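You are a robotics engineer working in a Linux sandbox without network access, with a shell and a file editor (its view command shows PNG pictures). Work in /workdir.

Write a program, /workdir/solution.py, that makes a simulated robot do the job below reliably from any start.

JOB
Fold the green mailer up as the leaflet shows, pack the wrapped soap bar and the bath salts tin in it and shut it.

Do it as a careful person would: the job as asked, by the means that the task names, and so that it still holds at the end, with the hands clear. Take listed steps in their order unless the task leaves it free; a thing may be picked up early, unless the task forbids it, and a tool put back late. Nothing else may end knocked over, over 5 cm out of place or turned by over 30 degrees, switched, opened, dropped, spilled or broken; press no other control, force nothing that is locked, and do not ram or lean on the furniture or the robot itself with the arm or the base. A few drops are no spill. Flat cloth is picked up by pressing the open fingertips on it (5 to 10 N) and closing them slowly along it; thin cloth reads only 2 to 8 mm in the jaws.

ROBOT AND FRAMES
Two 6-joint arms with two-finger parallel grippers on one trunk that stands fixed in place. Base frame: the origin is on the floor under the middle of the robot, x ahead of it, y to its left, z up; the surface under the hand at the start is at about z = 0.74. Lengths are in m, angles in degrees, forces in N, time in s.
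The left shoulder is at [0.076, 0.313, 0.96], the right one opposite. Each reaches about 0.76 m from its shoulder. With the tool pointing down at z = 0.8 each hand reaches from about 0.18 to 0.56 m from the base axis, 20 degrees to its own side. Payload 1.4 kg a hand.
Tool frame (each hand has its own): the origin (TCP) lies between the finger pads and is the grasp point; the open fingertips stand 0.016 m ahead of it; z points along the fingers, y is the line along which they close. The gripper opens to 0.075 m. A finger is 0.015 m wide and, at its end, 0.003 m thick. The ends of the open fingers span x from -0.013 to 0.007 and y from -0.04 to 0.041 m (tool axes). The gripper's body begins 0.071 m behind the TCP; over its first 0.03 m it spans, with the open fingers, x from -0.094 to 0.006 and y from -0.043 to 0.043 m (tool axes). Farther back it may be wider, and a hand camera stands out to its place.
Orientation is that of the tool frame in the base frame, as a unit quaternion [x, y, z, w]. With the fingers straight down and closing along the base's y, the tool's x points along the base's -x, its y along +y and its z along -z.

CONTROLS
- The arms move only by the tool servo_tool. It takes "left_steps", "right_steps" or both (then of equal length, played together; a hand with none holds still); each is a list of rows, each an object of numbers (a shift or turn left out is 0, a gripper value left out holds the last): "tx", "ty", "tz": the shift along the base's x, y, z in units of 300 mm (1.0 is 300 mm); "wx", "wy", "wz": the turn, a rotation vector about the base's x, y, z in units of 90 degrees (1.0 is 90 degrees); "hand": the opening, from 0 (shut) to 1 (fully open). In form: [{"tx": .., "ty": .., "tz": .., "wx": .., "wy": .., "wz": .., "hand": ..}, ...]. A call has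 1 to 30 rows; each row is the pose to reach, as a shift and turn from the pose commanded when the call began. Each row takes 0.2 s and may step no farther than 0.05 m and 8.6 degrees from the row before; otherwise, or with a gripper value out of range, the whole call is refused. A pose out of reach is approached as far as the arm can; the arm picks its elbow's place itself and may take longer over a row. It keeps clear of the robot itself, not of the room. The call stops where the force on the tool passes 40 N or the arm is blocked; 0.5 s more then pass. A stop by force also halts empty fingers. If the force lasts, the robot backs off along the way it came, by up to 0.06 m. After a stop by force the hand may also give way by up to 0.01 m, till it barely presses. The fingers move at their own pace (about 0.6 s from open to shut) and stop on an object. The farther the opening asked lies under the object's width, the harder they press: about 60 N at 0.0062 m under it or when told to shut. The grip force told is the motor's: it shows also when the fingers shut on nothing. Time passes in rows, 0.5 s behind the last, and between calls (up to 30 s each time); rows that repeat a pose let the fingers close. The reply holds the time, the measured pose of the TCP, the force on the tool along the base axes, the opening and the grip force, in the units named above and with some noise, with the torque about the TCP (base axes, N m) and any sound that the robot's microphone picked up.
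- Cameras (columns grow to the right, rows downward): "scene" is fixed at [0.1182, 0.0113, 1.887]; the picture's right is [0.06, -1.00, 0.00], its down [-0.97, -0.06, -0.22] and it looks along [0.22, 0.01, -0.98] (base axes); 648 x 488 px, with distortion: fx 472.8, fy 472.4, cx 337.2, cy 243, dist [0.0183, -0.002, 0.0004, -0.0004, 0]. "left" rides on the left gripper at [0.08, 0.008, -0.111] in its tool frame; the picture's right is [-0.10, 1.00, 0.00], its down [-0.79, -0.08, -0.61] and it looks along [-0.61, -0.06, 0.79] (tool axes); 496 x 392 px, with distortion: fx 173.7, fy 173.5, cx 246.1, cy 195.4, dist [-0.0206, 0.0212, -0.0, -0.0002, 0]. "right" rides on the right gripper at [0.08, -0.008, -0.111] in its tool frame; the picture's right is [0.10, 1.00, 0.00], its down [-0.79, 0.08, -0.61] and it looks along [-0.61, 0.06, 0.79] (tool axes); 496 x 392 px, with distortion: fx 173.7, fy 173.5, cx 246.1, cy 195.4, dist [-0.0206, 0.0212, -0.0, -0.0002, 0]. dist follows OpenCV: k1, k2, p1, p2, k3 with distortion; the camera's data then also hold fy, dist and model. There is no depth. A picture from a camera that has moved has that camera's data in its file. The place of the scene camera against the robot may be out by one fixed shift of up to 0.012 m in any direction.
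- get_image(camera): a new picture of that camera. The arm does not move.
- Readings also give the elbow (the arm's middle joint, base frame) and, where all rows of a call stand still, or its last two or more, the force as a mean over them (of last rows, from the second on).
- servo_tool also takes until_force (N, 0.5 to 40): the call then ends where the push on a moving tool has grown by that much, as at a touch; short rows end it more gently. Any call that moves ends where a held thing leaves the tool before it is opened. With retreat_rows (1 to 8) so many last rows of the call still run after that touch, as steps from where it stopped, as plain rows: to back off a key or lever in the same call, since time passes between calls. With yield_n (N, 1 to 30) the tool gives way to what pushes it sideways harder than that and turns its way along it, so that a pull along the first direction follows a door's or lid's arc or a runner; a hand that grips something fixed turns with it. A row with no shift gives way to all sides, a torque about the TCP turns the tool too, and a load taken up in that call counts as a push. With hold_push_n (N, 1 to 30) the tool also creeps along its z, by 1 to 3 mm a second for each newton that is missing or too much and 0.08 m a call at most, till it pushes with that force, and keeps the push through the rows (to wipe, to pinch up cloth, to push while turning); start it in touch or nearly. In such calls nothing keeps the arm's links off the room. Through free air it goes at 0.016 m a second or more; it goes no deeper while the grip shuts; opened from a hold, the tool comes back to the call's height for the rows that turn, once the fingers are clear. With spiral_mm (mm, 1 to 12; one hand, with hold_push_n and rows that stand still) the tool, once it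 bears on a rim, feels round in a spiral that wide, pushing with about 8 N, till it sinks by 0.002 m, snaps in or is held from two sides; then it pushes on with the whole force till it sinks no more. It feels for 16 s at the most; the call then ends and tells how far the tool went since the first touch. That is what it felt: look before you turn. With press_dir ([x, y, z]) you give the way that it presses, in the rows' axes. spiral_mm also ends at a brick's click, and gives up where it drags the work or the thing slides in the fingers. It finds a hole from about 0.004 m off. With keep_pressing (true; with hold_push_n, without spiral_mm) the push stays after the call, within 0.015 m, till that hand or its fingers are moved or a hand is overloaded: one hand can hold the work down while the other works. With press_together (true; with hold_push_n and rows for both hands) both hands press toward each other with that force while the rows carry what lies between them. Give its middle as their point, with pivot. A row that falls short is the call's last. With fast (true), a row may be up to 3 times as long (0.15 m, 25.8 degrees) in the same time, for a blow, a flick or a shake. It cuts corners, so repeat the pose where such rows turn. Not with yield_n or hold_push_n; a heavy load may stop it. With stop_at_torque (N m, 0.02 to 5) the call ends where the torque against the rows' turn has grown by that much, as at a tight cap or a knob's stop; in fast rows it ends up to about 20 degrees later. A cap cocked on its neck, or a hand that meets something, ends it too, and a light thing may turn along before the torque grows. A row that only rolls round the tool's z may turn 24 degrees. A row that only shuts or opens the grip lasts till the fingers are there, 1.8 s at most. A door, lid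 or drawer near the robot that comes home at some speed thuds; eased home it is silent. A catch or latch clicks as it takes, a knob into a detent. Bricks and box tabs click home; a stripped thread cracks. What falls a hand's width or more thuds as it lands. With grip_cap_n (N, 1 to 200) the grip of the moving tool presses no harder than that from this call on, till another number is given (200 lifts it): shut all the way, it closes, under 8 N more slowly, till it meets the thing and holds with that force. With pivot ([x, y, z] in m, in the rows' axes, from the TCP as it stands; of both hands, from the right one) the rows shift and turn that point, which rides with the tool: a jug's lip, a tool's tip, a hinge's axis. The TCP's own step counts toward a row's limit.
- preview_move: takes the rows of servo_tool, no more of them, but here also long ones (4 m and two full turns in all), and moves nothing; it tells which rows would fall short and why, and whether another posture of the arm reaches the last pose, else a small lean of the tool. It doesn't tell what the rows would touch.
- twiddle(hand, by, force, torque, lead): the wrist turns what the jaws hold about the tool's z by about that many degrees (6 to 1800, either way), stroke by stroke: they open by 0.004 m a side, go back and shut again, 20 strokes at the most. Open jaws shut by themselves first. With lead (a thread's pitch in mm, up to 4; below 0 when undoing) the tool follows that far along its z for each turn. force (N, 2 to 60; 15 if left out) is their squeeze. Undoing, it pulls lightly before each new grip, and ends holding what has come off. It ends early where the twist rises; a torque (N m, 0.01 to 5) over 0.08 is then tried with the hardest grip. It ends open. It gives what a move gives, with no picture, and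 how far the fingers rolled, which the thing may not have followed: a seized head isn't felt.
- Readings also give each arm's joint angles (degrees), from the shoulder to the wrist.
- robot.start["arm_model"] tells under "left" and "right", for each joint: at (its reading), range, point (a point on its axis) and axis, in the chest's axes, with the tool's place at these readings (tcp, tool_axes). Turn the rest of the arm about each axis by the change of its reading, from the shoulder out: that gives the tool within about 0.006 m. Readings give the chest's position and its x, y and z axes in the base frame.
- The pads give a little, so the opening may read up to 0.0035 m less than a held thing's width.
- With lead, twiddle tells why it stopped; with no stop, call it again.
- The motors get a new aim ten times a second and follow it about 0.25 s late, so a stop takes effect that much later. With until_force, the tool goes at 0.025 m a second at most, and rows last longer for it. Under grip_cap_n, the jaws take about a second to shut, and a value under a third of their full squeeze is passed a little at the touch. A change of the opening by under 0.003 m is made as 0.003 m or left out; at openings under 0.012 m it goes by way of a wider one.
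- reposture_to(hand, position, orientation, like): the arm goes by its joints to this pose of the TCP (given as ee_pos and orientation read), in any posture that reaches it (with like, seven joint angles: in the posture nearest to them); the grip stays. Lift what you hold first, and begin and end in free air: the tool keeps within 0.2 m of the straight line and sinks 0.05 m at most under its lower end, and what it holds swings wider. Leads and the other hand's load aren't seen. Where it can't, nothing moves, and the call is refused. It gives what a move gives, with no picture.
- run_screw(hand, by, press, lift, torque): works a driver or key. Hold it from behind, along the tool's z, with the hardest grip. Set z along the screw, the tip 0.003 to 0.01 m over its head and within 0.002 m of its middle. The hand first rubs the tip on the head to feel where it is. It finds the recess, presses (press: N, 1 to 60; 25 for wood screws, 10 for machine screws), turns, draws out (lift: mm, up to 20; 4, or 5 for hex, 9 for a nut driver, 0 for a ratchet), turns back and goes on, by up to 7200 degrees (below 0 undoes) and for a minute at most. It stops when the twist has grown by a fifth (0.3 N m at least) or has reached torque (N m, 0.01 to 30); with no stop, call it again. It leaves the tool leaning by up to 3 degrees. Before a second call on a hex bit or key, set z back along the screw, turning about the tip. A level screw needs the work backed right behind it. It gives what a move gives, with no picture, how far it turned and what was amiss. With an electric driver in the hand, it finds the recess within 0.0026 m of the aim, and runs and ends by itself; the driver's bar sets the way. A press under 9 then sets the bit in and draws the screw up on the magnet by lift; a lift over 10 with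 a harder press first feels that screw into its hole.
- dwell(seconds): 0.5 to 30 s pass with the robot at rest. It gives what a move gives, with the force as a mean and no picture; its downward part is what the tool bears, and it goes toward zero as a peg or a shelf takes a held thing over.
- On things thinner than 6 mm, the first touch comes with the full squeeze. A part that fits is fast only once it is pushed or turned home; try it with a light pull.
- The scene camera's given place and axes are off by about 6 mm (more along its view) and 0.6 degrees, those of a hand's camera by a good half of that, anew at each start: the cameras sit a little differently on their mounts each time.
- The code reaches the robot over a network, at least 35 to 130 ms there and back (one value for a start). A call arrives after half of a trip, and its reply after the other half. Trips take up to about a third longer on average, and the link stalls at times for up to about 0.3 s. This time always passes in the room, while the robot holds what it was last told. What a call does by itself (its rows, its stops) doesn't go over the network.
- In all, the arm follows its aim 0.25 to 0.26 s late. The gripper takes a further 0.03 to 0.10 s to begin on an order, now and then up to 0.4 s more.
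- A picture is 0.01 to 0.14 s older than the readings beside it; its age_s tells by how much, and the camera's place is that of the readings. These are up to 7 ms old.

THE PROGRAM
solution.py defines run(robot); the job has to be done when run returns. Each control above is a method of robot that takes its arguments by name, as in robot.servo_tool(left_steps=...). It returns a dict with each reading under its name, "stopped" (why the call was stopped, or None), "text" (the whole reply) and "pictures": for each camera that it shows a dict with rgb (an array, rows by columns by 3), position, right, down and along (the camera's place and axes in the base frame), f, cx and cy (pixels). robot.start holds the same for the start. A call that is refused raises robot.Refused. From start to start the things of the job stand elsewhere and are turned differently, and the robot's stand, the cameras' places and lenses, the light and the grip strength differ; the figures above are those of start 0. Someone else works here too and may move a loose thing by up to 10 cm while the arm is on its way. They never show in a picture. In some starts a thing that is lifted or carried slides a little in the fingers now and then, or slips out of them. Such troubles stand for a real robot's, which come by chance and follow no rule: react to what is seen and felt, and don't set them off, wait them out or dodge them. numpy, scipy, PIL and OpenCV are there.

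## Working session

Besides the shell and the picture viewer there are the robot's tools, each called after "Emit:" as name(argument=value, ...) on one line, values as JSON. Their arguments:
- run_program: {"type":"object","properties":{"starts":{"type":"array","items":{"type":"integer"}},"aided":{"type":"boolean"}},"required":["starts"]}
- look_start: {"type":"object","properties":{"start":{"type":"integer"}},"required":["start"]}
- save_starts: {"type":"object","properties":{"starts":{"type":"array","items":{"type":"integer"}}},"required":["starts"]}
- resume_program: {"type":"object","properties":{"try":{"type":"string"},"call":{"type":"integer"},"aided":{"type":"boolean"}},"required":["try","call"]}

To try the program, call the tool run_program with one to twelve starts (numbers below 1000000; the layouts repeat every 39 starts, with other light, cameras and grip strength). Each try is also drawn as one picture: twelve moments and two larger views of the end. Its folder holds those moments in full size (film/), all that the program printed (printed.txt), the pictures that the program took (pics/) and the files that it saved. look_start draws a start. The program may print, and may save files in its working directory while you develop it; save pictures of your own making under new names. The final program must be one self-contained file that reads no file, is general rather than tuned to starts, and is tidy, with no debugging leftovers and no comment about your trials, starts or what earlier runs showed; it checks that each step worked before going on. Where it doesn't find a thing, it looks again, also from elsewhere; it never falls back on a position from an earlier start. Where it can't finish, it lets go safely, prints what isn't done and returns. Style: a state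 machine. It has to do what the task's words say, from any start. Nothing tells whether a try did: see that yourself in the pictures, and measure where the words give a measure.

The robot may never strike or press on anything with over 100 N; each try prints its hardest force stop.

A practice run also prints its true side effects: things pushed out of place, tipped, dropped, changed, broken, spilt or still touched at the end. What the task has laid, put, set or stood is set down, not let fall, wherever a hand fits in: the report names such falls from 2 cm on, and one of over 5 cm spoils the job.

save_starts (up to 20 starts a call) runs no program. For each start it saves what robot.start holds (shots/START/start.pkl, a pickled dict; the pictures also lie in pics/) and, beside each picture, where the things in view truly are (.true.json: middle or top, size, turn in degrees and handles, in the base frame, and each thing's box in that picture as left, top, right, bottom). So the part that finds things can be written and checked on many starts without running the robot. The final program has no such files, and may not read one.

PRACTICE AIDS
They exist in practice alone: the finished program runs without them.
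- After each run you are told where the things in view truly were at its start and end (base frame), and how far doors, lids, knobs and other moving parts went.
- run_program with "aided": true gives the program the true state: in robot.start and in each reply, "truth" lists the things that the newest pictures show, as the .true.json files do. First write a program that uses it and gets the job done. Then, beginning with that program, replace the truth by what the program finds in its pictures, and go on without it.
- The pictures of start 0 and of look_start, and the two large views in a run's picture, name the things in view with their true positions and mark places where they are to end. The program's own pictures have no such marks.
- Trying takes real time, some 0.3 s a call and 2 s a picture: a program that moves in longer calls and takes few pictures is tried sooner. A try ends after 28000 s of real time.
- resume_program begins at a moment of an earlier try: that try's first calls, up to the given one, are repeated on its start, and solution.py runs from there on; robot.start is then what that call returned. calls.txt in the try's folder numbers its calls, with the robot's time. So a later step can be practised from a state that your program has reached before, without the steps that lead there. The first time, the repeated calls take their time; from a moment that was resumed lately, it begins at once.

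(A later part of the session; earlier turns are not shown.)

```bash
cd /workdir && wc -l src/*.py && cat src/g_job.py src/h_fold.py
```

```text
   120 src/a_geo.py
    62 src/b_cam.py
   114 src/c_arm.py
   158 src/d_rig.py
   137 src/e_model.py
   153 src/f_see.py
   130 src/f_table.py
   132 src/f_track.py
   140 src/g_job.py
   138 src/h_fold.py
   183 src/i_walls.py
   126 src/j_lid.py
   224 src/k_move.py
    98 src/l_plan.py
   145 src/m_machine.py
  2060 total
# ---------------------------------------------------------------- the job

LEFT, RIGHT = -1, 1
HAND = {LEFT: 'left', RIGHT: 'right'}
LETTER = {LEFT: 'L', RIGHT: 'R'}
EDGE_HOLDS = ((15, 4, 12), (18, 5, 10), (14, 4, 14))        # the push of the inner and the outer fingertip, and their squeeze
PINS = {'lid': (-12, -34, (28, 28, 90), 17), 'wall': (28, 24, (30, 8, 90), 20),
        'side': (48, -18, (8, 12, 0), 16), 'wing': (40, -18, (15, 0, 90), 14)}
FRONT_PLAN = {10: (22, 6, 90, 40, -108), 45: (30, 16, 90, 40, -108), 90: (36, 25, 95, 42, -108),
              125: (42, 30, 105, 62, -106)}
FRONT_EAR_PLAN = {0: (20, 25, 90, 129, -72), 35: (25, 22, 90, 128, -80), 80: (50, 8, 80, 125, -92),
                  150: (38, -12, 80, 122, -76)}
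BACK_EAR_PLAN = {0: (60, 10, 0, 128, 90), 80: (45, 30, 0, 128, 99), 150: (25, 53, 0, 128, 79)}
BACK_WALL_PLAN = {8: (26, 36, 0.8), 55: (30, 24, 1.0), 140: (-50, 13, 2.5), 162: (-70, 10, 4.0)}
FLAP_PLAN = {15: (42, 11, 52, 1.5, 0, 3.5), 35: (40, 9, 50, 1.5, 0, 3.5), 48: (35, 7, 48, 1.5, 14, 3.5),
             60: (32, 5, 46, 1.5, 28, 3.5), 75: (30, 4, 45, 1.5, 28, 2), 91: (28, 4, 42, 1.5, 28, 1)}
TOP_ARC = ((25, 35, 38, 6), (50, 40, 32, 9.5), (75, 42, 22, 11.5), (95, 45, 14, 12.5))    # top, inner wall, lean, push
BACK_PLAN = {0: (74, 3, 0, 78, 86)}
ASTRIDE = (35, 26, 90)
DRAG_SPOTS = [(-190, -25), (190, -25), (-196, 15), (196, 15), (-115, -85), (115, -85), (-115, 85), (115, 85),
              (-110, 185), (110, 185), (0, 255), (0, 170), (0, 0), (0, -85)]
ASIDE_DEPTHS = {LEFT: (0.5, 0.45, 0.4), RIGHT: (0.37, 0.33, 0.29)}
ASIDE_HEADINGS = {LEFT: (5,), RIGHT: (20, 50, 80, -20)}
PACKED_AT = {'soap': (-20, 3, 90), 'tin': (38, 0, 180)}
LOOKOUTS = [(0.27, 0.36, 0.95, -25), (0.36, 0.36, 0.93, 25), (0.40, 0.25, 0.99, -20), (0.30, 0.22, 0.97, -80)]
HOME = Mailer.lying(0.38, 0.0, -86).pose
PLACES = sorted((Mailer.lying(0.38 + 0.012 * i, 0.025 * j, -86 + 4 * k).pose
                 for i in range(-5, 9) for j in range(-3, 8) for k in range(-6, 6)),
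                key=lambda pose: gap(pose, HOME))
AMPLE = 10.0                  # slack beyond this is of no further use
SIDE_VIEWS = [(30, 5, 85), (10, 5, 70), (-10, 10, 50)]
FREE_DOUBT, PRESSED_DOUBT, SCENE_DOUBT = (0.0015, 0.4), (0.006, 2.0), (0.0015, 0.08)    # of a camera's pose: m, degrees
CREASE = 0.8                  # a crease's stiffness, in N m per radian and metre
YIELD, SET = 15.0, 0.6        # a crease keeps about this share of what it is bent beyond this angle
CREASE_LENGTH = {name: np.ptp(OUTLINE[name] @ vec(*PANELS[name][2], 0)) for name in NAMES[1:]}


def steps(first, last, size):
    return np.linspace(first, last, max(1, int(np.ceil(abs(last - first) / size))) + 1)


def between(table, at):
    """The row of a table of rows by number, interpolated."""
    return [np.interp(at, list(table), column) for column in np.transpose(list(table.values()))]


def ear_name(s, wall):
    return f'ear{wall[0].upper()}{LETTER[s]}'


def hand_axes(yaw, out=0.0, roll=0.0):
    """Fingers down with the camera on the side opposite the heading yaw; out tilts them toward that heading."""
    return rz(yaw) @ ry(-out) @ rx(roll) @ DOWN


class Job:
    def __init__(self, robot):
        self.rig = Rig(robot)
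        self.box = self.table = None
        self.things = {'soap': Thing('soap', LEFT, 0.046), 'tin': Thing('tin', RIGHT, 0.051)}
        self.pinned = None
        self.attempt = 0
        self.loose = set()                        # the creases that have been bent and can still give

    def park_key(self, name, grip=None):
        side = self.rig.arms[name].side
        return Key((0.27, side * 0.36, 0.95), hand_axes(-side * 25), grip)

    def park(self, *names, grip=None):
        self.rig.move(speed=0.2, settle=1, **{name: self.park_key(name, grip) for name in names or SIDES})

    def survey(self):
        rig = self.rig
        self.park(grip=OPENING)
        views = [rig.look(name) for name in ('scene', *SIDES)]
        blank, score = search_blank(views)
        note('search', blank.pose.t, blank.yaw, score)
        shots = []
        for name in SIDES:
            side = rig.arms[name].side
            for x, y, z, yaw, out, roll in ((0.33, 0.10, 0.92, -20, 0, 0), (0.30, 0.02, 0.86, 10, 20, -15),
                                            (0.40, 0.02, 0.87, -50, 15, 15), (0.36, -0.03, 0.86, -90, 25, 0),
                                            (0.28, 0.04, 0.85, -100, -5, -15), (0.38, 0.12, 0.85, -110, 10, 25),
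                                            (0.35, 0.14, 0.85, -45, -10, -10)):
                rig.move(speed=0.2, settle=2, **{name: Key((x, side * y, z), hand_axes(side * yaw, out, side * roll))})
                shots.append(rig.look(name))
            self.park(name)
        self.box = calibrate(rig, blank, shots)
        scene = rig.look('scene')
        rig.gains = balance([*shots, scene], self.box)
        if locate_camera(scene, self.box, (16, 10, 5, 3, 3)) is not None:
            rig.scene_pose = scene.pose
        note('blank', self.box.pose.t, self.box.yaw, 'scene', scene.pose.minus(scene.told))
        views = [*shots, scene, *[rig.look(name) for name in SIDES]]
        for thing in self.things.values():
            if not thing.find(views):
                self.search(thing)
        self.table = Table(views, self.box, self.things.values())
        self.surveyed(views)

    def aside(self, thing):
        return np.linalg.norm(thing.pose.t - self.spot_for(thing)) < 0.04

    def see(self, pose=None, **angles):
        """Brings the mailer's model up to date from pictures.

        pose is where it has been slid to, and angles gives the expected angle and the range of each crease that has
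        been worked on.  For those, the free hands also look from the side.
        """
        rig = self.rig
        self.loose |= set(angles)
        free = [s for s in HAND if not self.pinned or self.pinned[0] != s]
        sights = [Sight(rig.look(HAND[s]), FREE_DOUBT if s in free else PRESSED_DOUBT) for s in HAND]
        above = Sight(rig.look('scene'), SCENE_DOUBT)
        lookouts = {}
        for s in free if angles else ():
            keys = (self.key(s, 180, y, 105, (32, front, twist)) for y, front, twist in SIDE_VIEWS)
            lookouts[HAND[s]] = next((key for key in keys if self.slack(s, key) > 4), self.ready(s))
        if lookouts:
            rig.move(speed=0.2, settle=2, **lookouts)
            sights += [Sight(rig.look(name), FREE_DOUBT) for name in lookouts]
            rig.move(speed=0.2, settle=0, **{HAND[s]: self.ready(s) for s in free})
        self.box, share = track([*sights, above], self.box, pose or self.box.pose, angles, self.loose)
        return share

    def withdraw(self):
        """Lets go, and takes both hands away along their fingers and upward."""
        self.pinned = None
        for s, name in HAND.items():
            here = self.rig.here(name)
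            here.grip = min(OPENING, self.rig.width(name) + 0.016)
            back = self.backed(here, 0.05)
            high = self.raised(back, max(0.0, 0.9 - back.pose.t[2]))
            for keys in ([here, here, here], [back], [high], [self.park_key(name)]):
                try:
                    self.go(s, keys, speed=0.1)
                except Trouble:
                    continue
            self.rig.realign(name)

    # ------------------------------------------------------------ hand poses about the mailer

    def axes(self, s, lean):
        """The axes of the hand on side s, for lean = (outward, toward the robot, twist).

        Upright and untwisted, the fingers close across the mailer's width and the camera is toward the robot;
        twisted by 90 degrees, the camera is on the hand's own side.
        """
        return self.box.pose.R @ rx(lean[1]) @ ry(s * lean[0]) @ rz(s * lean[2]) @ aim(-UP, (0, -1, 0))

    def key(self, s, x, y, z, lean, grip=0.0, **more):
        """A key at a place given in mm in the mailer's axes, with x counted toward the hand's own side."""
        return Key(self.box.at(s * x, y, z), self.axes(s, lean), grip, **more)

    def go(self, s, keys, **more):
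        self.rig.move(**{HAND[s]: keys}, **more)

    def missed(self, s):
        """How far the hand is from its last key."""
        return np.linalg.norm(self.rig.tip(HAND[s]).t - self.rig.keys[HAND[s]].pose.t)

    def gripping(self, s, least, most):
        return least < self.rig.width(HAND[s]) < most

    def ready(self, s, grip=0.0):
        """Beside the mailer, with a good view of it."""
        return self.key(s, 190, -30, 110, (18, 5, 10), grip)

    @staticmethod
    def backed(key, by):
        """The key drawn back along the fingers."""
        return Key(key.pose(vec(0, 0, -by)), key.pose.R, key.grip)

    @staticmethod
    def raised(key, by):
        return Key(key.pose.t + by * UP, key.pose.R, key.grip)

    def let_up(self, s):
        """The keys that take the pressing fingers off without dragging what they press on."""
        pose = self.rig.tip(HAND[s])
        return [Key(pose.t, pose.R, push=self.rig.keys[HAND[s]].push * UP / 3), Key(pose.t + 0.015 * UP, pose.R)]

    def over_pin(self, s, purpose):
        x, y, lean, _ = PINS[purpose]
        return self.key(s, max(x, 10) + 5, (y if y > 118 else min(y, 0)) - 12, 100, lean)

    def unpin(self, then=None):
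        """Takes the hand that holds the mailer down away."""
        if self.pinned:
            (s, purpose), self.pinned = self.pinned, None
            self.go(s, [*self.let_up(s), self.over_pin(s, purpose), then or self.ready(s)], settle=0 if then else 1)

    def pin(self, s, purpose):
        """Holds the base down with the shut fingers of this hand, out of the way of the other one's work."""
        if self.pinned == (s, purpose):
            return
        x, y, lean, force = PINS[purpose]
        over = self.over_pin(s, purpose)
        self.unpin(over if self.pinned and self.pinned[0] == s else None)
        self.pinned = (s, purpose)
        self.go(s, [over, self.key(s, x, y, 40, lean), self.key(s, x, y, 12, lean),
                    self.key(s, x, y, 3, lean, speed=0.04), self.key(s, x, y, 1, lean, push=-force * UP, wait=1)],
                squeeze=40)
        self.check_place()

    def check_place(self):
        before = self.box.pose
        self.see()
        if gap(before, self.box.pose) > 0.012:
            raise Moved('the mailer had been moved')

    # ------------------------------------------------------------ folding

    def tip_up(self, s, panel, x, y, end, roll=0.0):
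        """Bends the edge at (x, y) up off the table, by rocking the hand inward by this angle.

        The open hand stands astride the panel.  Its inner fingertip holds the blank down beyond the crease, while
        the outer one squeezes the edge and takes it along by friction.
        """
        self.unpin()
        press, share, squeeze = EDGE_HOLDS[self.attempt % len(EDGE_HOLDS)]
        _, (crease_x, crease_y), (along_x, along_y), _ = PANELS[panel]
        lever = abs((s * x - crease_x) * along_y - (y - crease_y) * along_x) / 1000
        inset = OPENING - 0.008 - lever

        def key(angle, grip=OPENING, inner=0.0, outer=0.0, up=0.0, speed=0.03, wait=0):
            out = self.box.way(along_y * -1, along_x)
            rocked = turn(np.cross(out, UP), angle)
            span = OPENING if grip == OPENING else inset * cos(angle) + np.sqrt(lever ** 2 - (inset * sin(angle)) ** 2)
            half = rocked @ out * span / 2
            foot = self.box.at(s * x, y, up + 0.2) - (lever + inset) * out + rocked @ UP * 0.0065 * sin(roll)
            return Key(foot + half, rocked @ self.axes(s, (0, roll, 90 * abs(along_x))), grip, -(inner + outer) * UP, wait, speed,
                       torque=np.cross(half, (inner - outer) * UP))

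        self.go(s, key(-2, up=55, speed=None))
        self.check_place()
        self.go(s, [key(-2, up=10, speed=0.1), key(-2, up=1), key(-2, OPENING, press / 3, share),
                    key(-2, OPENING, press, share, wait=1)])
        self.go(s, key(-2, 0.03, press, share, wait=4), squeeze=squeeze)
        self.go(s, [key(a, 0.03, press) for a in steps(-2, end, 4)])
        self.peek(s, 'tipped')
        self.go(s, [key(end, OPENING, press / 2, wait=2), key(end), key(end / 2, up=45, speed=0.1)], squeeze=40)
        self.go(s, [key(0, up=90, speed=None), self.ready(s)])

    def on_face(self, s, panel, plan, angle, rest, gap=0.0, speed=0.06):
        """The key at which the shut fingers hold a panel at this angle by its outer face.

        plan gives, for some angles, the hand's lean and the point of the panel that the fingertips bear on.
        """
        bent = self.box.folded(**{panel: angle})
        *lean, x, y = between(plan, angle)
        _, crease, axis, outline = PANELS[panel]
        lever = abs(np.cross((*axis, 0), mm(s * x, y, 0) - mm(*crease, 0))[2])
        sprung = np.clip(angle - rest, 0, YIELD + (1 - SET) * (angle - YIELD)) if angle > 0 else 0
        force = CREASE * CREASE_LENGTH[panel] * np.radians(sprung) / lever
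        R = self.axes(s, lean)
        gap += bent.pierced(panel, Pose(bent.at(s * x, y, 0, panel), R)(FINGERS))
        return Key(bent.at(s * x, y, -gap, panel), R, 0.0, force * bent.way(0, 0, 1, panel), speed=speed)

    def press_over(self, s, panel, plan, start, end, hold, **others):
        """With the fingers behind a panel: folds it from start to end, holds it, and lets it spring back gently."""
        rest, sprung_to = self.box.angles[panel], SET * (end - YIELD) - 10
        self.go(s, [self.on_face(s, panel, plan, a, rest) for a in steps(start, end, 8)])
        self.rig.trim(HAND[s], self.box.folded(**{panel: end}).way(0, 0, 1, panel)[None])
        self.peek(s, f'pressed {panel} {end}')
        self.rig.wait(hold)
        back = [self.on_face(s, panel, plan, a, sprung_to + 22, speed=0.09) for a in steps(end, sprung_to, 10)]
        self.go(s, [*back, self.backed(back[-1], 0.07), self.ready(s)])
        self.see(**{panel: (88, 30)}, **others)

    def fold(self, s, panel, plan, end, hold, **others):
        """Reaches behind a panel that stands off the table and folds it to this angle."""
        rest = self.box.angles[panel]
        behind = self.on_face(s, panel, plan, rest - 6, rest, gap=8)
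        start = self.raised(behind, 0.07) if behind.pose.R[2, 2] < -0.7 else self.backed(behind, 0.045)
        self.go(s, [start, behind], settle=0)
        self.press_over(s, panel, plan, rest - 6, end, hold, **others)
```

```bash
cd /workdir && cat src/i_walls.py
```

```text
    # ------------------------------------------------------------ the front and back walls

    def lift_front(self):
        self.tip_up(LEFT, 'front', 45, -117.6, 37)
        self.see(front=(14, 18))

    def lift_wing(self):
        self.tip_up(LEFT, 'wingL', 135.5, 182, 47, roll=17)
        self.see(wingL=(28, 30))

    def on_wing(self, back, lid, wing, grip=0.0, force=0.0, out=0.0, **more):
        """The key at which the left hand has the lid's left wing between its fingers."""
        box, slant = self.box.folded(back=back, lid=lid, wingL=wing), -14
        R = aim(box.way(cos(slant), sin(slant), 0, 'wingL'), box.way(0, -1, 0, 'wingL'))
        return Key(box.at(-99, 180, 0, 'wingL') - R[:, 2] * out / 1000, R, grip, force * box.way(0, 0, 1, 'back'), **more)

    def fold_back_wall(self):
        """Takes the lid by its raised wing and folds the back wall over with it, the lid staying upright."""
        self.pin(RIGHT, 'lid')
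        wing, key = max(self.box.angles['wingL'], 36), self.on_wing

        def nearing(lid, grip, out=0.0, **more):
            early = key(0, 22, wing, grip, out=out, **more)
            early.pose.t += key(0, lid, wing).pose.t - key(0, 22, wing).pose.t
            return early

        entry = nearing(4, 0.032, 45, speed=0.08)
        entry.pose.t += self.box.at(-144, 180, -2, 'wingL') - self.box.folded(wingL=wing).at(-144, 180, 0, 'wingL')
        self.go(LEFT, [nearing(20, 0.032, 75), entry, nearing(4, 0.032, speed=0.05)])
        self.peek(LEFT, 'astride')
        self.go(LEFT, [nearing(7, 0.016, wait=2), nearing(14, 0.007, speed=0.02), nearing(22, 0.0, speed=0.02, wait=5)], squeeze=40)
        self.peek(LEFT, 'gripped')
        self.go(LEFT, [key(a, lid, angle, 0.0, force) for a in steps(8, 162, 8)
                       for lid, angle, force in [between(BACK_WALL_PLAN, a)]], speed=0.08)
        self.rig.trim('left', self.box.folded(back=162).way(0, 0, 1, 'back')[None], most=0.02)
        self.peek(LEFT, 'back over')
        self.rig.wait(12)
        self.go(LEFT, [key(a, np.interp(a, (88, 162), (-24, -70)), 10, 0.0,
                           np.interp(a, (88, 162), (0, 2))) for a in steps(150, 88, 10)], speed=0.08)
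        self.go(LEFT, [key(88, -24, 10, 0.04, wait=3), key(88, -24, 15, 0.04, out=55),
                       self.key(LEFT, 220, 60, 150, (50, 0, 20)), self.ready(LEFT)])
        self.see(back=(86, 25), lid=(-30, 25), wingL=(24, 24), earBL=(-20, 30), earBR=(-20, 30))

    def fold_front_wall(self):
        """Pushes the raised front wall up by its edge, then over by its face."""
        self.pin(RIGHT, 'wall')
        box, rest = self.box, self.box.angles['front']

        def key(angle, gap, push=0.0, down=0.0, lift=0.0, speed=0.04):
            edge = box.folded(front=angle).at(-40, -117.6, 0, 'front')
            return Key(edge + box.way(0, -gap / 1000) + (lift - 0.008) * UP,
                       self.axes(LEFT, between(FRONT_PLAN, angle)[:3]), 0.0,
                       push * box.way(0, 1, 0.5 * (angle > rest)) - down * UP, speed=speed)

        self.go(LEFT, [key(rest, 10, lift=0.07, speed=None), key(rest, 10, lift=0.02, speed=0.08), key(rest, 10),
                       key(rest, 10, 0, 1), key(rest, 2, 3, 1), key(rest, 2, 3)])
        self.go(LEFT, [key(a, 2, np.interp(a, (40, 60), (3, 2.5))) for a in steps(rest, 60, 5)])
        self.peek(LEFT, '60')
        self.press_over(LEFT, 'front', FRONT_PLAN, 70, 150, 10, earFL=(-10, 30), earFR=(-10, 30))

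    def touch_up(self, s, panel):
        """Pushes a wall that leans outward upright."""
        self.pin(-s, 'side')
        rest, plan = self.box.angles[panel], FRONT_PLAN if panel == 'front' else BACK_PLAN
        behind = self.on_face(s, panel, plan, rest - 4, rest, gap=7)
        start = self.backed(behind, 0.05)
        self.go(s, [start, behind, *[self.on_face(s, panel, plan, a, rest - 12) for a in (rest, 97)]])
        self.rig.trim(HAND[s], self.box.way(0, 1)[None], most=0.006)
        self.peek(s, 'touch up')
        self.go(s, [behind, start, self.ready(s)])
        self.see(**{panel: (88, 12)})

    # ------------------------------------------------------------ the side walls

    def fold_ear(self, s, wall):
        self.pin(-s, 'side')
        plan = FRONT_EAR_PLAN if wall == 'front' else BACK_EAR_PLAN
        self.fold(s, ear_name(s, wall), plan, 156, 5, **{wall: (self.box.angles[wall] - 3, 15)})

    def lift_flap(self, s):
        top, inner = 'top' + LETTER[s], 'inner' + LETTER[s]
        self.tip_up(s, inner, 217, -37, 34)
        self.see(**{top: (5, 8), inner: (8, 14)})

    def on_flap(self, s, outer, top, inner, reach, side, force, opening=0.0, off=3.5, **more):
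        """The key at which a finger bears on a side flap, reach mm beyond its last crease, with these creases' angles.

        It is the inner finger, or the outer one if the opening is given below zero.
        """
        letter = LETTER[s]
        box = self.box.folded(**{'outer' + letter: outer, 'top' + letter: top, 'inner' + letter: inner})
        R = self.axes(s, (side, 12, 0))
        out = R[:, 1] * np.sign(R[:, 1] @ box.way(s, 0))
        way = unit(box.way(0, 0, 1, 'top' + letter) + box.way(0, 0, 1, 'inner' + letter))
        return Key(box.at(s * (157.6 + reach), -8, -off, 'inner' + letter) + out * opening / 2000, R,
                   abs(opening) / 1000, force * way, **more)

    def roll_side(self, s):
        """Stands the outer wall up and rolls the inner wall in over the ears, till the tabs click."""
        self.pin(-s, 'side')
        wall = [name + LETTER[s] for name in ('outer', 'top', 'inner')]
        outer, top, inner = (self.box.angles[name] for name in wall)
        if top + inner < 70:
            astride = self.raise_flap(s, outer)
        elif outer < 80:
            astride = self.raise_half_rolled(s, outer)
        else:
            self.go(s, self.key(s, 82, -8, 90, (0, 8, 0), 0.036))
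            astride = True
        if astride:
            self.go(s, self.key(s, 80, -8, 12, (0, 8, 0), 0.028), speed=0.05)
            self.peek(s, 'rolled')
        clicked = astride and self.seat_tabs(s)
        here = self.rig.keys[HAND[s]]
        self.go(s, [self.backed(Key(here.pose.t, here.pose.R, 0.028), 0.075), self.ready(s)], speed=0.1, squeeze=40)
        if clicked:
            ears = [ear_name(s, 'front'), ear_name(s, 'back')]
            self.lock(*wall, *ears, *(() if self.loose & {ear_name(-s, 'front')} else ('front', 'back')))
            self.see()
        else:
            self.see(**dict.fromkeys(wall, (55, 55)))

    def raise_flap(self, s, rest):
        """Gets behind a side flap, stands it up and bends its narrow top over.  Tells whether the hand kept hold."""
        rise = [self.on_flap(s, outer, 10, *row) for outer, row in FLAP_PLAN.items() if outer > rest - 8]
        if rest < 12:
            self.go(s, [self.key(s, 245, -20, 60, (30, 10, 0)), self.key(s, 236, -8, 14, (54, 10, 0)),
                        *[self.key(s, x, -8, z, (54, 10, 0), speed=0.05) for x, z in ((230, 4), (200, 3), (170, 4))]])
        else:
            behind = self.on_flap(s, rest - 8, 0, 0, 5, 54, 0, off=6)
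            self.go(s, [self.backed(behind, 0.07), behind])
        self.go(s, rise, speed=0.06)
        self.rig.trim(HAND[s], UP[None], most=0.006)
        self.peek(s, 'outer up')
        self.go(s, [self.on_flap(s, 90, top, inner, 4, side, force, 28, 0.6, wait=2)
                    for top, inner, side, force in TOP_ARC], speed=0.04)
        self.peek(s, 'arc')
        if self.missed(s) > 0.025:
            return False
        self.go(s, [self.on_flap(s, 90, 90, 58, 22, 6, 4, 28, 1), self.on_flap(s, 90, 90, 68, 32, 2, 2.5, 28, 1)], speed=0.04)
        return True

    def raise_half_rolled(self, s, rest):
        """Pushes a wall that has sprung back upright with the outer finger, the other one over the inner wall."""
        def key(angle, force, reach=-19, lean=32, off=1):
            return self.on_flap(s, angle, 0, 0, reach, min(70, 90 - angle + lean), force, -36, off)

        behind = key(rest - 6, 0, off=5)
        self.go(s, [self.backed(behind, 0.06), behind])
        self.go(s, [key(a, 1.5) for a in steps(rest, 91, 10)], speed=0.06)
        self.peek(s, 'outer up')
        self.go(s, [key(90, 1.5, -24, 12), key(90, 0, -36, 3, 2)], speed=0.04)
        return self.missed(s) < 0.025

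    def seat_tabs(self, s):
        """Astride the rolled wall: pinches the tabs over their slots and drags them down.  Tells whether they clicked."""
        def key(z, grip=0.0, **more):
            return self.key(s, 88, -8, z, (0, 8, 0), grip, **more)

        clicks = self.rig.clicks
        for hard, light, force in ((22, 3, 8), (35, 8, 15), (50, 14, 24)):
            self.go(s, key(10, wait=7), speed=0.03, squeeze=hard)
            self.peek(s, 'pinched')
            if not self.gripping(s, 0.004, 0.02):
                break
            self.go(s, [key(10, 0.016, wait=1), key(22, 0.016)], speed=0.05)
            self.go(s, key(22, wait=7), squeeze=light)
            self.go(s, [key(18, push=-force * UP, wait=2), key(18)], speed=0.01)
            self.peek(s, 'dragged')
            self.go(s, key(18, 0.022, wait=2))
            if self.rig.clicks > clicks:
                break
        return self.rig.clicks > clicks

    def lock(self, *creases):
        """Notes that these creases are held square from now on."""
        self.box = self.box.folded(**dict.fromkeys(creases, 90.0))
        self.loose -= set(creases)

    def locked(self, crease):
        return self.box.angles[crease] == 90 and crease not in self.loose
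```

```bash
cd /workdir && cat src/d_rig.py src/c_arm.py
```

```text
# ---------------------------------------------------------------- moving

class Key:
    """A pose of the fingertips on a path, with the opening (m), the push (N) and the torque (N m) to have there."""

    def __init__(self, t, R, grip=None, push=(0, 0, 0), wait=0, speed=None, torque=(0, 0, 0)):
        self.pose, self.load = Pose(t, R), np.array([*push, *torque], float)
        self.grip, self.push, self.wait, self.speed = grip, self.load[:3], wait, speed


class Rig:
    """Both arms, moved by the true place of their fingertips, and the cameras."""

    def __init__(self, robot):
        self.robot = robot
        self.reply = robot.start
        self.arms = {name: Arm(name, robot.start) for name in SIDES}
        self.keys = {name: self.here(name) for name in SIDES}
        self.scene_pose = View(robot.start['pictures']['scene'], 'scene').told
        self.gains = {}
        self.clicks = 0
        self.astray = set()

    def tip(self, name):
        return self.arms[name].tip_pose()

    def here(self, name):
        pose = self.tip(name)
        return Key(pose.t, pose.R)

    def width(self, name):
        return self.reply[name + '_width']

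    def look(self, name):
        reply = self.robot.get_image(camera=name)
        self.clicks += reply['text'].lower().count('click')
        view = View(reply['pictures'][name], name, self.gains.get(name, 1.0))
        if name == 'scene':
            view.pose = self.scene_pose
        else:
            arm = self.arms[name]
            view.q, view.lag = arm.solve(view.told @ arm.told_mount.inverse(), arm.q)[0], arm.lag.copy()
            view.pose = arm.camera_pose(view.q, view.lag)
        return view

    def rows(self, paths, speed):
        """The paths cut into rows of 0.2 s: for each hand a list of (pose, grip, load)."""
        rows = {name: [] for name in paths}
        last = {name: self.keys[name] for name in paths}
        for i in range(max(len(path) for path in paths.values())):
            keys = {name: path[min(i, len(path) - 1)] for name, path in paths.items()}
            steps = {name: keys[name].pose.minus(last[name].pose) for name in paths}
            pace = 0.2 * min(key.speed or speed for key in keys.values())
            count = max(max(np.linalg.norm(s[:3]) / pace, np.linalg.norm(s[3:]) / min(0.12, 8 * pace))
                        for s in steps.values())
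            count, wait = max(1, int(np.ceil(count))), max(key.wait for key in keys.values())
            for name, key in keys.items():
                for k in [*range(1, count + 1), *[count] * wait]:
                    share = k / count
                    rows[name].append((last[name].pose.nudged(steps[name] * share), key.grip,
                                       last[name].load + (key.load - last[name].load) * share))
            last = keys
        return rows

    def orders(self, name, rows):
        """TCP orders for these rows, with the joints' friction and the push allowed for."""
        arm = self.arms[name]
        q, lag, orders = arm.q, arm.lag.copy(), []
        for pose, grip, load in rows:
            new, room = arm.angles_for(pose, q)
            if room < 1.5:
                raise Trouble(f'the {name} hand cannot reach {np.round(pose.t, 3)}')
            moving = np.abs(new - q) > 3e-4
            lag = np.where(moving, np.sign(new - q), lag)
            q = np.where(moving, new, q)
            orders.append((arm.chain(arm.order_for(new, lag) + arm.give(new, load))[0], grip))
        arm.lag = lag
        return orders

    def move(self, speed=0.15, settle=1, squeeze=None, **paths):
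        """Takes the hands through their keys together; squeeze (N) caps their grip from now on."""
        paths = {name: path if isinstance(path, list) else [path] for name, path in paths.items()}
        rows = self.rows(paths, speed)
        orders = {name: self.orders(name, r + r[-1:] * settle) for name, r in rows.items()}
        for name, path in paths.items():
            self.keys[name] = path[-1]
        self.send(orders, {'grip_cap_n': squeeze} if squeeze else {})

    def trim(self, name, ways=np.eye(3), tolerance=0.0015, most=0.012):
        """Orders the hand beyond its last key, along these directions, till the fingertips have got there."""
        key, extra = self.keys[name], np.zeros(3)
        for _ in range(3):
            miss = (ways @ (key.pose.t - self.tip(name).t)) @ ways
            if np.linalg.norm(miss) < tolerance:
                break
            extra += 0.8 * miss
            extra *= min(1, most / np.linalg.norm(extra))
            self.move(**{name: Key(key.pose.t + extra, key.pose.R, push=key.push)})

    def wait(self, seconds):
        self.take(self.robot.dwell(seconds=seconds))

    def send(self, orders, options):
        """Plays the orders in calls of 30 rows at most, and in rows that are short enough."""
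        while next(iter(orders.values())):
            last = {name: self.arms[name].ordered for name in orders}
            split = {name: [] for name in orders}
            for row in zip(*orders.values()):
                steps = [pose.minus(last[name]) for name, (pose, _) in zip(orders, row)]
                count = int(max(max(np.linalg.norm(s[:3]) / 0.048, np.linalg.norm(s[3:]) / 0.145) for s in steps)) + 1
                for name, step, (pose, grip) in zip(orders, steps, row):
                    split[name] += [(last[name].nudged(step * k / count), grip) for k in range(1, count + 1)]
                    last[name] = pose
            played = self.play({name: rows[:30] for name, rows in split.items()}, options)
            orders = {name: rows[played:] for name, rows in split.items()}

    def play(self, orders, options):
        """Makes one call, and gives the number of rows that it got through."""
        call = dict(options)
        for name, rows in orders.items():
            arm, steps = self.arms[name], []
            for pose, grip in rows:
                step = pose.minus(arm.ordered) / np.repeat([0.3, np.pi / 2], 3)
                steps.append(dict(zip(('tx', 'ty', 'tz', 'wx', 'wy', 'wz'), map(float, step))))
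                if grip is not None:
                    steps[-1]['hand'] = float(np.clip(grip / OPENING, 0, 1))
            call[name + '_steps'] = steps
            arm.ordered = pose
        self.take(self.robot.servo_tool(**call))
        short = re.search(r'out of reach[^:]*: rows? (\d+)', self.reply['text'])
        emptied = re.search(r'stopped in row (\d+)[^:]*: the held thing left', self.reply['text'])
        if not (self.reply['stopped'] or short):
            return len(steps)
        for name, rows in orders.items():
            arm = self.arms[name]
            arm.ordered = rows[int(short[1]) - 1][0] if short else arm.reading(self.reply)
        if emptied and not short:                 # a mere touch of both fingers counts as a hold; grips are checked apart
            return max(1, int(emptied[1]) - 1)
        for name in orders:
            self.keys[name] = self.here(name)
            self.astray.add(name)
        raise Trouble(f"a move was stopped: {self.reply['stopped'] or 'out of reach'}")

    def realign(self, name):
        """In free air: makes the hand's standing order certain again after a move that was cut short."""
        if name in self.astray:
            goal = self.arms[name].ordered
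            self.take(self.robot.reposture_to(hand=name, position=goal.t.tolist(), like=self.reply[name + '_joint angles'],
                                              orientation=Rotation.from_matrix(goal.R).as_quat().tolist()))
            self.astray.remove(name)

    def take(self, reply):
        self.reply = reply
        self.clicks += reply['text'].lower().count('click')
        for arm in self.arms.values():
            arm.q = arm.solve(arm.reading(reply), np.radians(reply[arm.name + '_joint angles'])[JOINTS])[0]


# ---------------------------------------------------------------- the arms

JOINTS = [0, 1, 3, 4, 5, 6]                       # the joints that exist, of the seven that are read
STIFFNESS = vec(80, 80, 80, 10, 10, 10)           # N m per radian
PLAY = np.radians([0.15, 0.04, 0.0, 0.05, 0.15, 0.13])
TIP = Pose(mm(0, 0, 16))                          # the end of the fingers, from the TCP
OPENING = 0.075
BODY_FRONT, BODY_TOP = 0.172, 0.852               # the robot's own platform, which the hands keep clear of
HAND_BALLS = np.array([mm(0, 0, 0, 6), mm(80, 0, -127, 24), mm(-10, 40, -90, 8), mm(-10, -40, -90, 8),
                       mm(-90, 40, -90, 8), mm(-90, -40, -90, 8), mm(-44, 0, -150, 38), mm(-44, 0, -250, 38)])
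FINGERS = np.array([mm(x, side * np.interp(z, (0, 20, 40, 55), (2.5, 8, 15, 24)), -z)       # their skin, when shut
                    for z in range(0, 56, 2) for side in (-1, 1)
                    for x in np.linspace(np.interp(z, (0, 20, 40, 55), (-7, -26, -47, -72)), 6, 12)])


class Arm:
    """One arm's kinematics, and the difference between where it is read to be and where it is."""

    def __init__(self, name, start):
        model, chest = start['arm_model'][name], np.array(start['chest position'])
        self.name = name
        self.side = 1 if name == 'left' else -1
        self.at = np.radians(model['at'])[JOINTS]
        self.range = np.radians(model['range'])[JOINTS]
        self.points = np.array(model['point'])[JOINTS] + chest
        self.axes = np.array([unit(a) for a in np.array(model['axis'])[JOINTS]])
        self.cross = [skew(a) for a in self.axes]
        self.cross2 = [K @ K for K in self.cross]
        self.tcp = Pose(np.array(model['tcp']) + chest,
                        Rotation.from_matrix(np.transpose(model['tool_axes'])).as_matrix())
        self.ordered = self.reading(start)
        self.q = self.solve(self.ordered, self.at)[0]
        self.told_mount = self.ordered.inverse() @ View(start['pictures'][name], name).told
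        self.lag = np.zeros(6)
        self.errors = np.zeros(16)                # joint zeros, camera mount, sag
        self.tip_in_camera = self.told_mount.inverse() @ TIP
        self.rest = self.solve(Pose((0.33, self.side * 0.18, 0.86), DOWN), self.q)[0]

    def reading(self, reply):
        return Pose(reply[self.name + '_ee_pos'], Rotation.from_quat(reply[self.name + '_orientation']).as_matrix())

    def chain(self, q):
        """The TCP's pose, and each joint's point and axis."""
        R, t, points, axes = np.eye(3), np.zeros(3), np.zeros((6, 3)), np.zeros((6, 3))
        sines, cosines = np.sin(q - self.at), np.cos(q - self.at)
        for i in range(6):
            points[i], axes[i] = R @ self.points[i] + t, R @ self.axes[i]
            R = R @ (np.eye(3) + sines[i] * self.cross[i] + (1 - cosines[i]) * self.cross2[i])
            t = points[i] - R @ self.points[i]
        return Pose(t, R) @ self.tcp, points, axes

    def solve(self, goal, q):
        """Joint angles near q that put the TCP at the goal, and by how far they miss it."""
        q = q.copy()
        for _ in range(25):
            pose, points, axes = self.chain(q)
            miss = np.r_[goal.t - pose.t, 0.2 * cv2.Rodrigues(goal.R @ pose.R.T)[0].ravel()]
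            if np.linalg.norm(miss) < 2e-5:
                break
            J = np.vstack([np.cross(axes, pose.t - points).T, 0.2 * axes.T])
            step = np.linalg.solve(J.T @ J + 1e-6 * np.eye(6), J.T @ miss)
            q += step * min(1, 0.3 / np.abs(step).max())
            q = np.clip(q, self.range[:, 0] - 0.5, self.range[:, 1] + 0.5)
            q[2] = max(q[2], 0.0)
        return q, np.linalg.norm(miss)

    def weight(self, q):
        """The share of a full load that gravity puts on each joint."""
        pose, points, axes = self.chain(q)
        centres = np.array([(points[1] + points[2]) / 2, (points[2] + points[3]) / 2, points[4], pose(mm(-45, 0, -100))])
        masses = vec(1.5, 1.0, 0.7, 0.6)
        torque = [axes[j] @ np.cross(masses[k:] @ (centres[k:] - points[j]), -9.8 * UP)
                  for j, k in enumerate((0, 0, 1, 2, 3, 3))]
        return np.array(torque) / vec(1, 6, 4, 1, 1, 1)

    def slack(self, q, errors):
        """True joint angles less those that are read."""
        return errors[:6] + self.weight(q) * np.r_[0, np.radians([0.15, 0.8, 0.4, 0.8]) + errors[12:], 0]

    def mount(self, errors):
        return self.told_mount.nudged(errors[6:12])

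    def camera_pose(self, q, lag, errors=None):
        errors = self.errors if errors is None else errors
        return self.chain(q + self.slack(q, errors) - PLAY * lag)[0] @ self.mount(errors)

    def tip_pose(self, q=None):
        """Where the fingertips truly are."""
        return self.camera_pose(self.q if q is None else q, self.lag) @ self.tip_in_camera

    def angles_for(self, tip, q):
        """The readings at which the fingertips truly stand at this pose, and the room left to the joints' ends."""
        goal = tip @ (self.mount(self.errors) @ self.tip_in_camera).inverse()
        true, miss = self.solve(goal, q + self.errors[:6])
        q = true - self.slack(true, self.errors)
        room = np.degrees(np.minimum(q - self.range[:, 0], self.range[:, 1] - q).min())
        room = min(room, (np.degrees(q[2]) - 10) / 2.5)                  # a straight elbow pushes badly
        balls = tip(HAND_BALLS[:, :3]) - HAND_BALLS[:, 3:]
        clear = np.maximum(balls[:, 0] - BODY_FRONT, balls[:, 2] - BODY_TOP).min()
        return q, (min(room, clear * 1000) if miss < 1e-3 else -90.0)

    def order_for(self, q, lag):
        """The order that leaves the joints at q, when each comes there in the sense of lag."""
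        load = self.weight(q)
        friction = vec(0.30, 0.27, 0.0, 0.48, 0.58, 0.58) + vec(0, 0.58, 0.63, 0.25, 0.9, 0) * np.abs(load)
        droop = vec(0, 0.06, 0.04, 0.3, 1.1, 0) * load
        return q + np.radians(friction * lag - droop)

    def give(self, q, load):
        """The joint orders beyond the arm's place that make the fingertips push with this force and torque."""
        pose, points, axes = self.chain(q)
        return (np.cross(axes, pose(TIP.t) - points) @ load[:3] + axes @ load[3:]) / STIFFNESS
```

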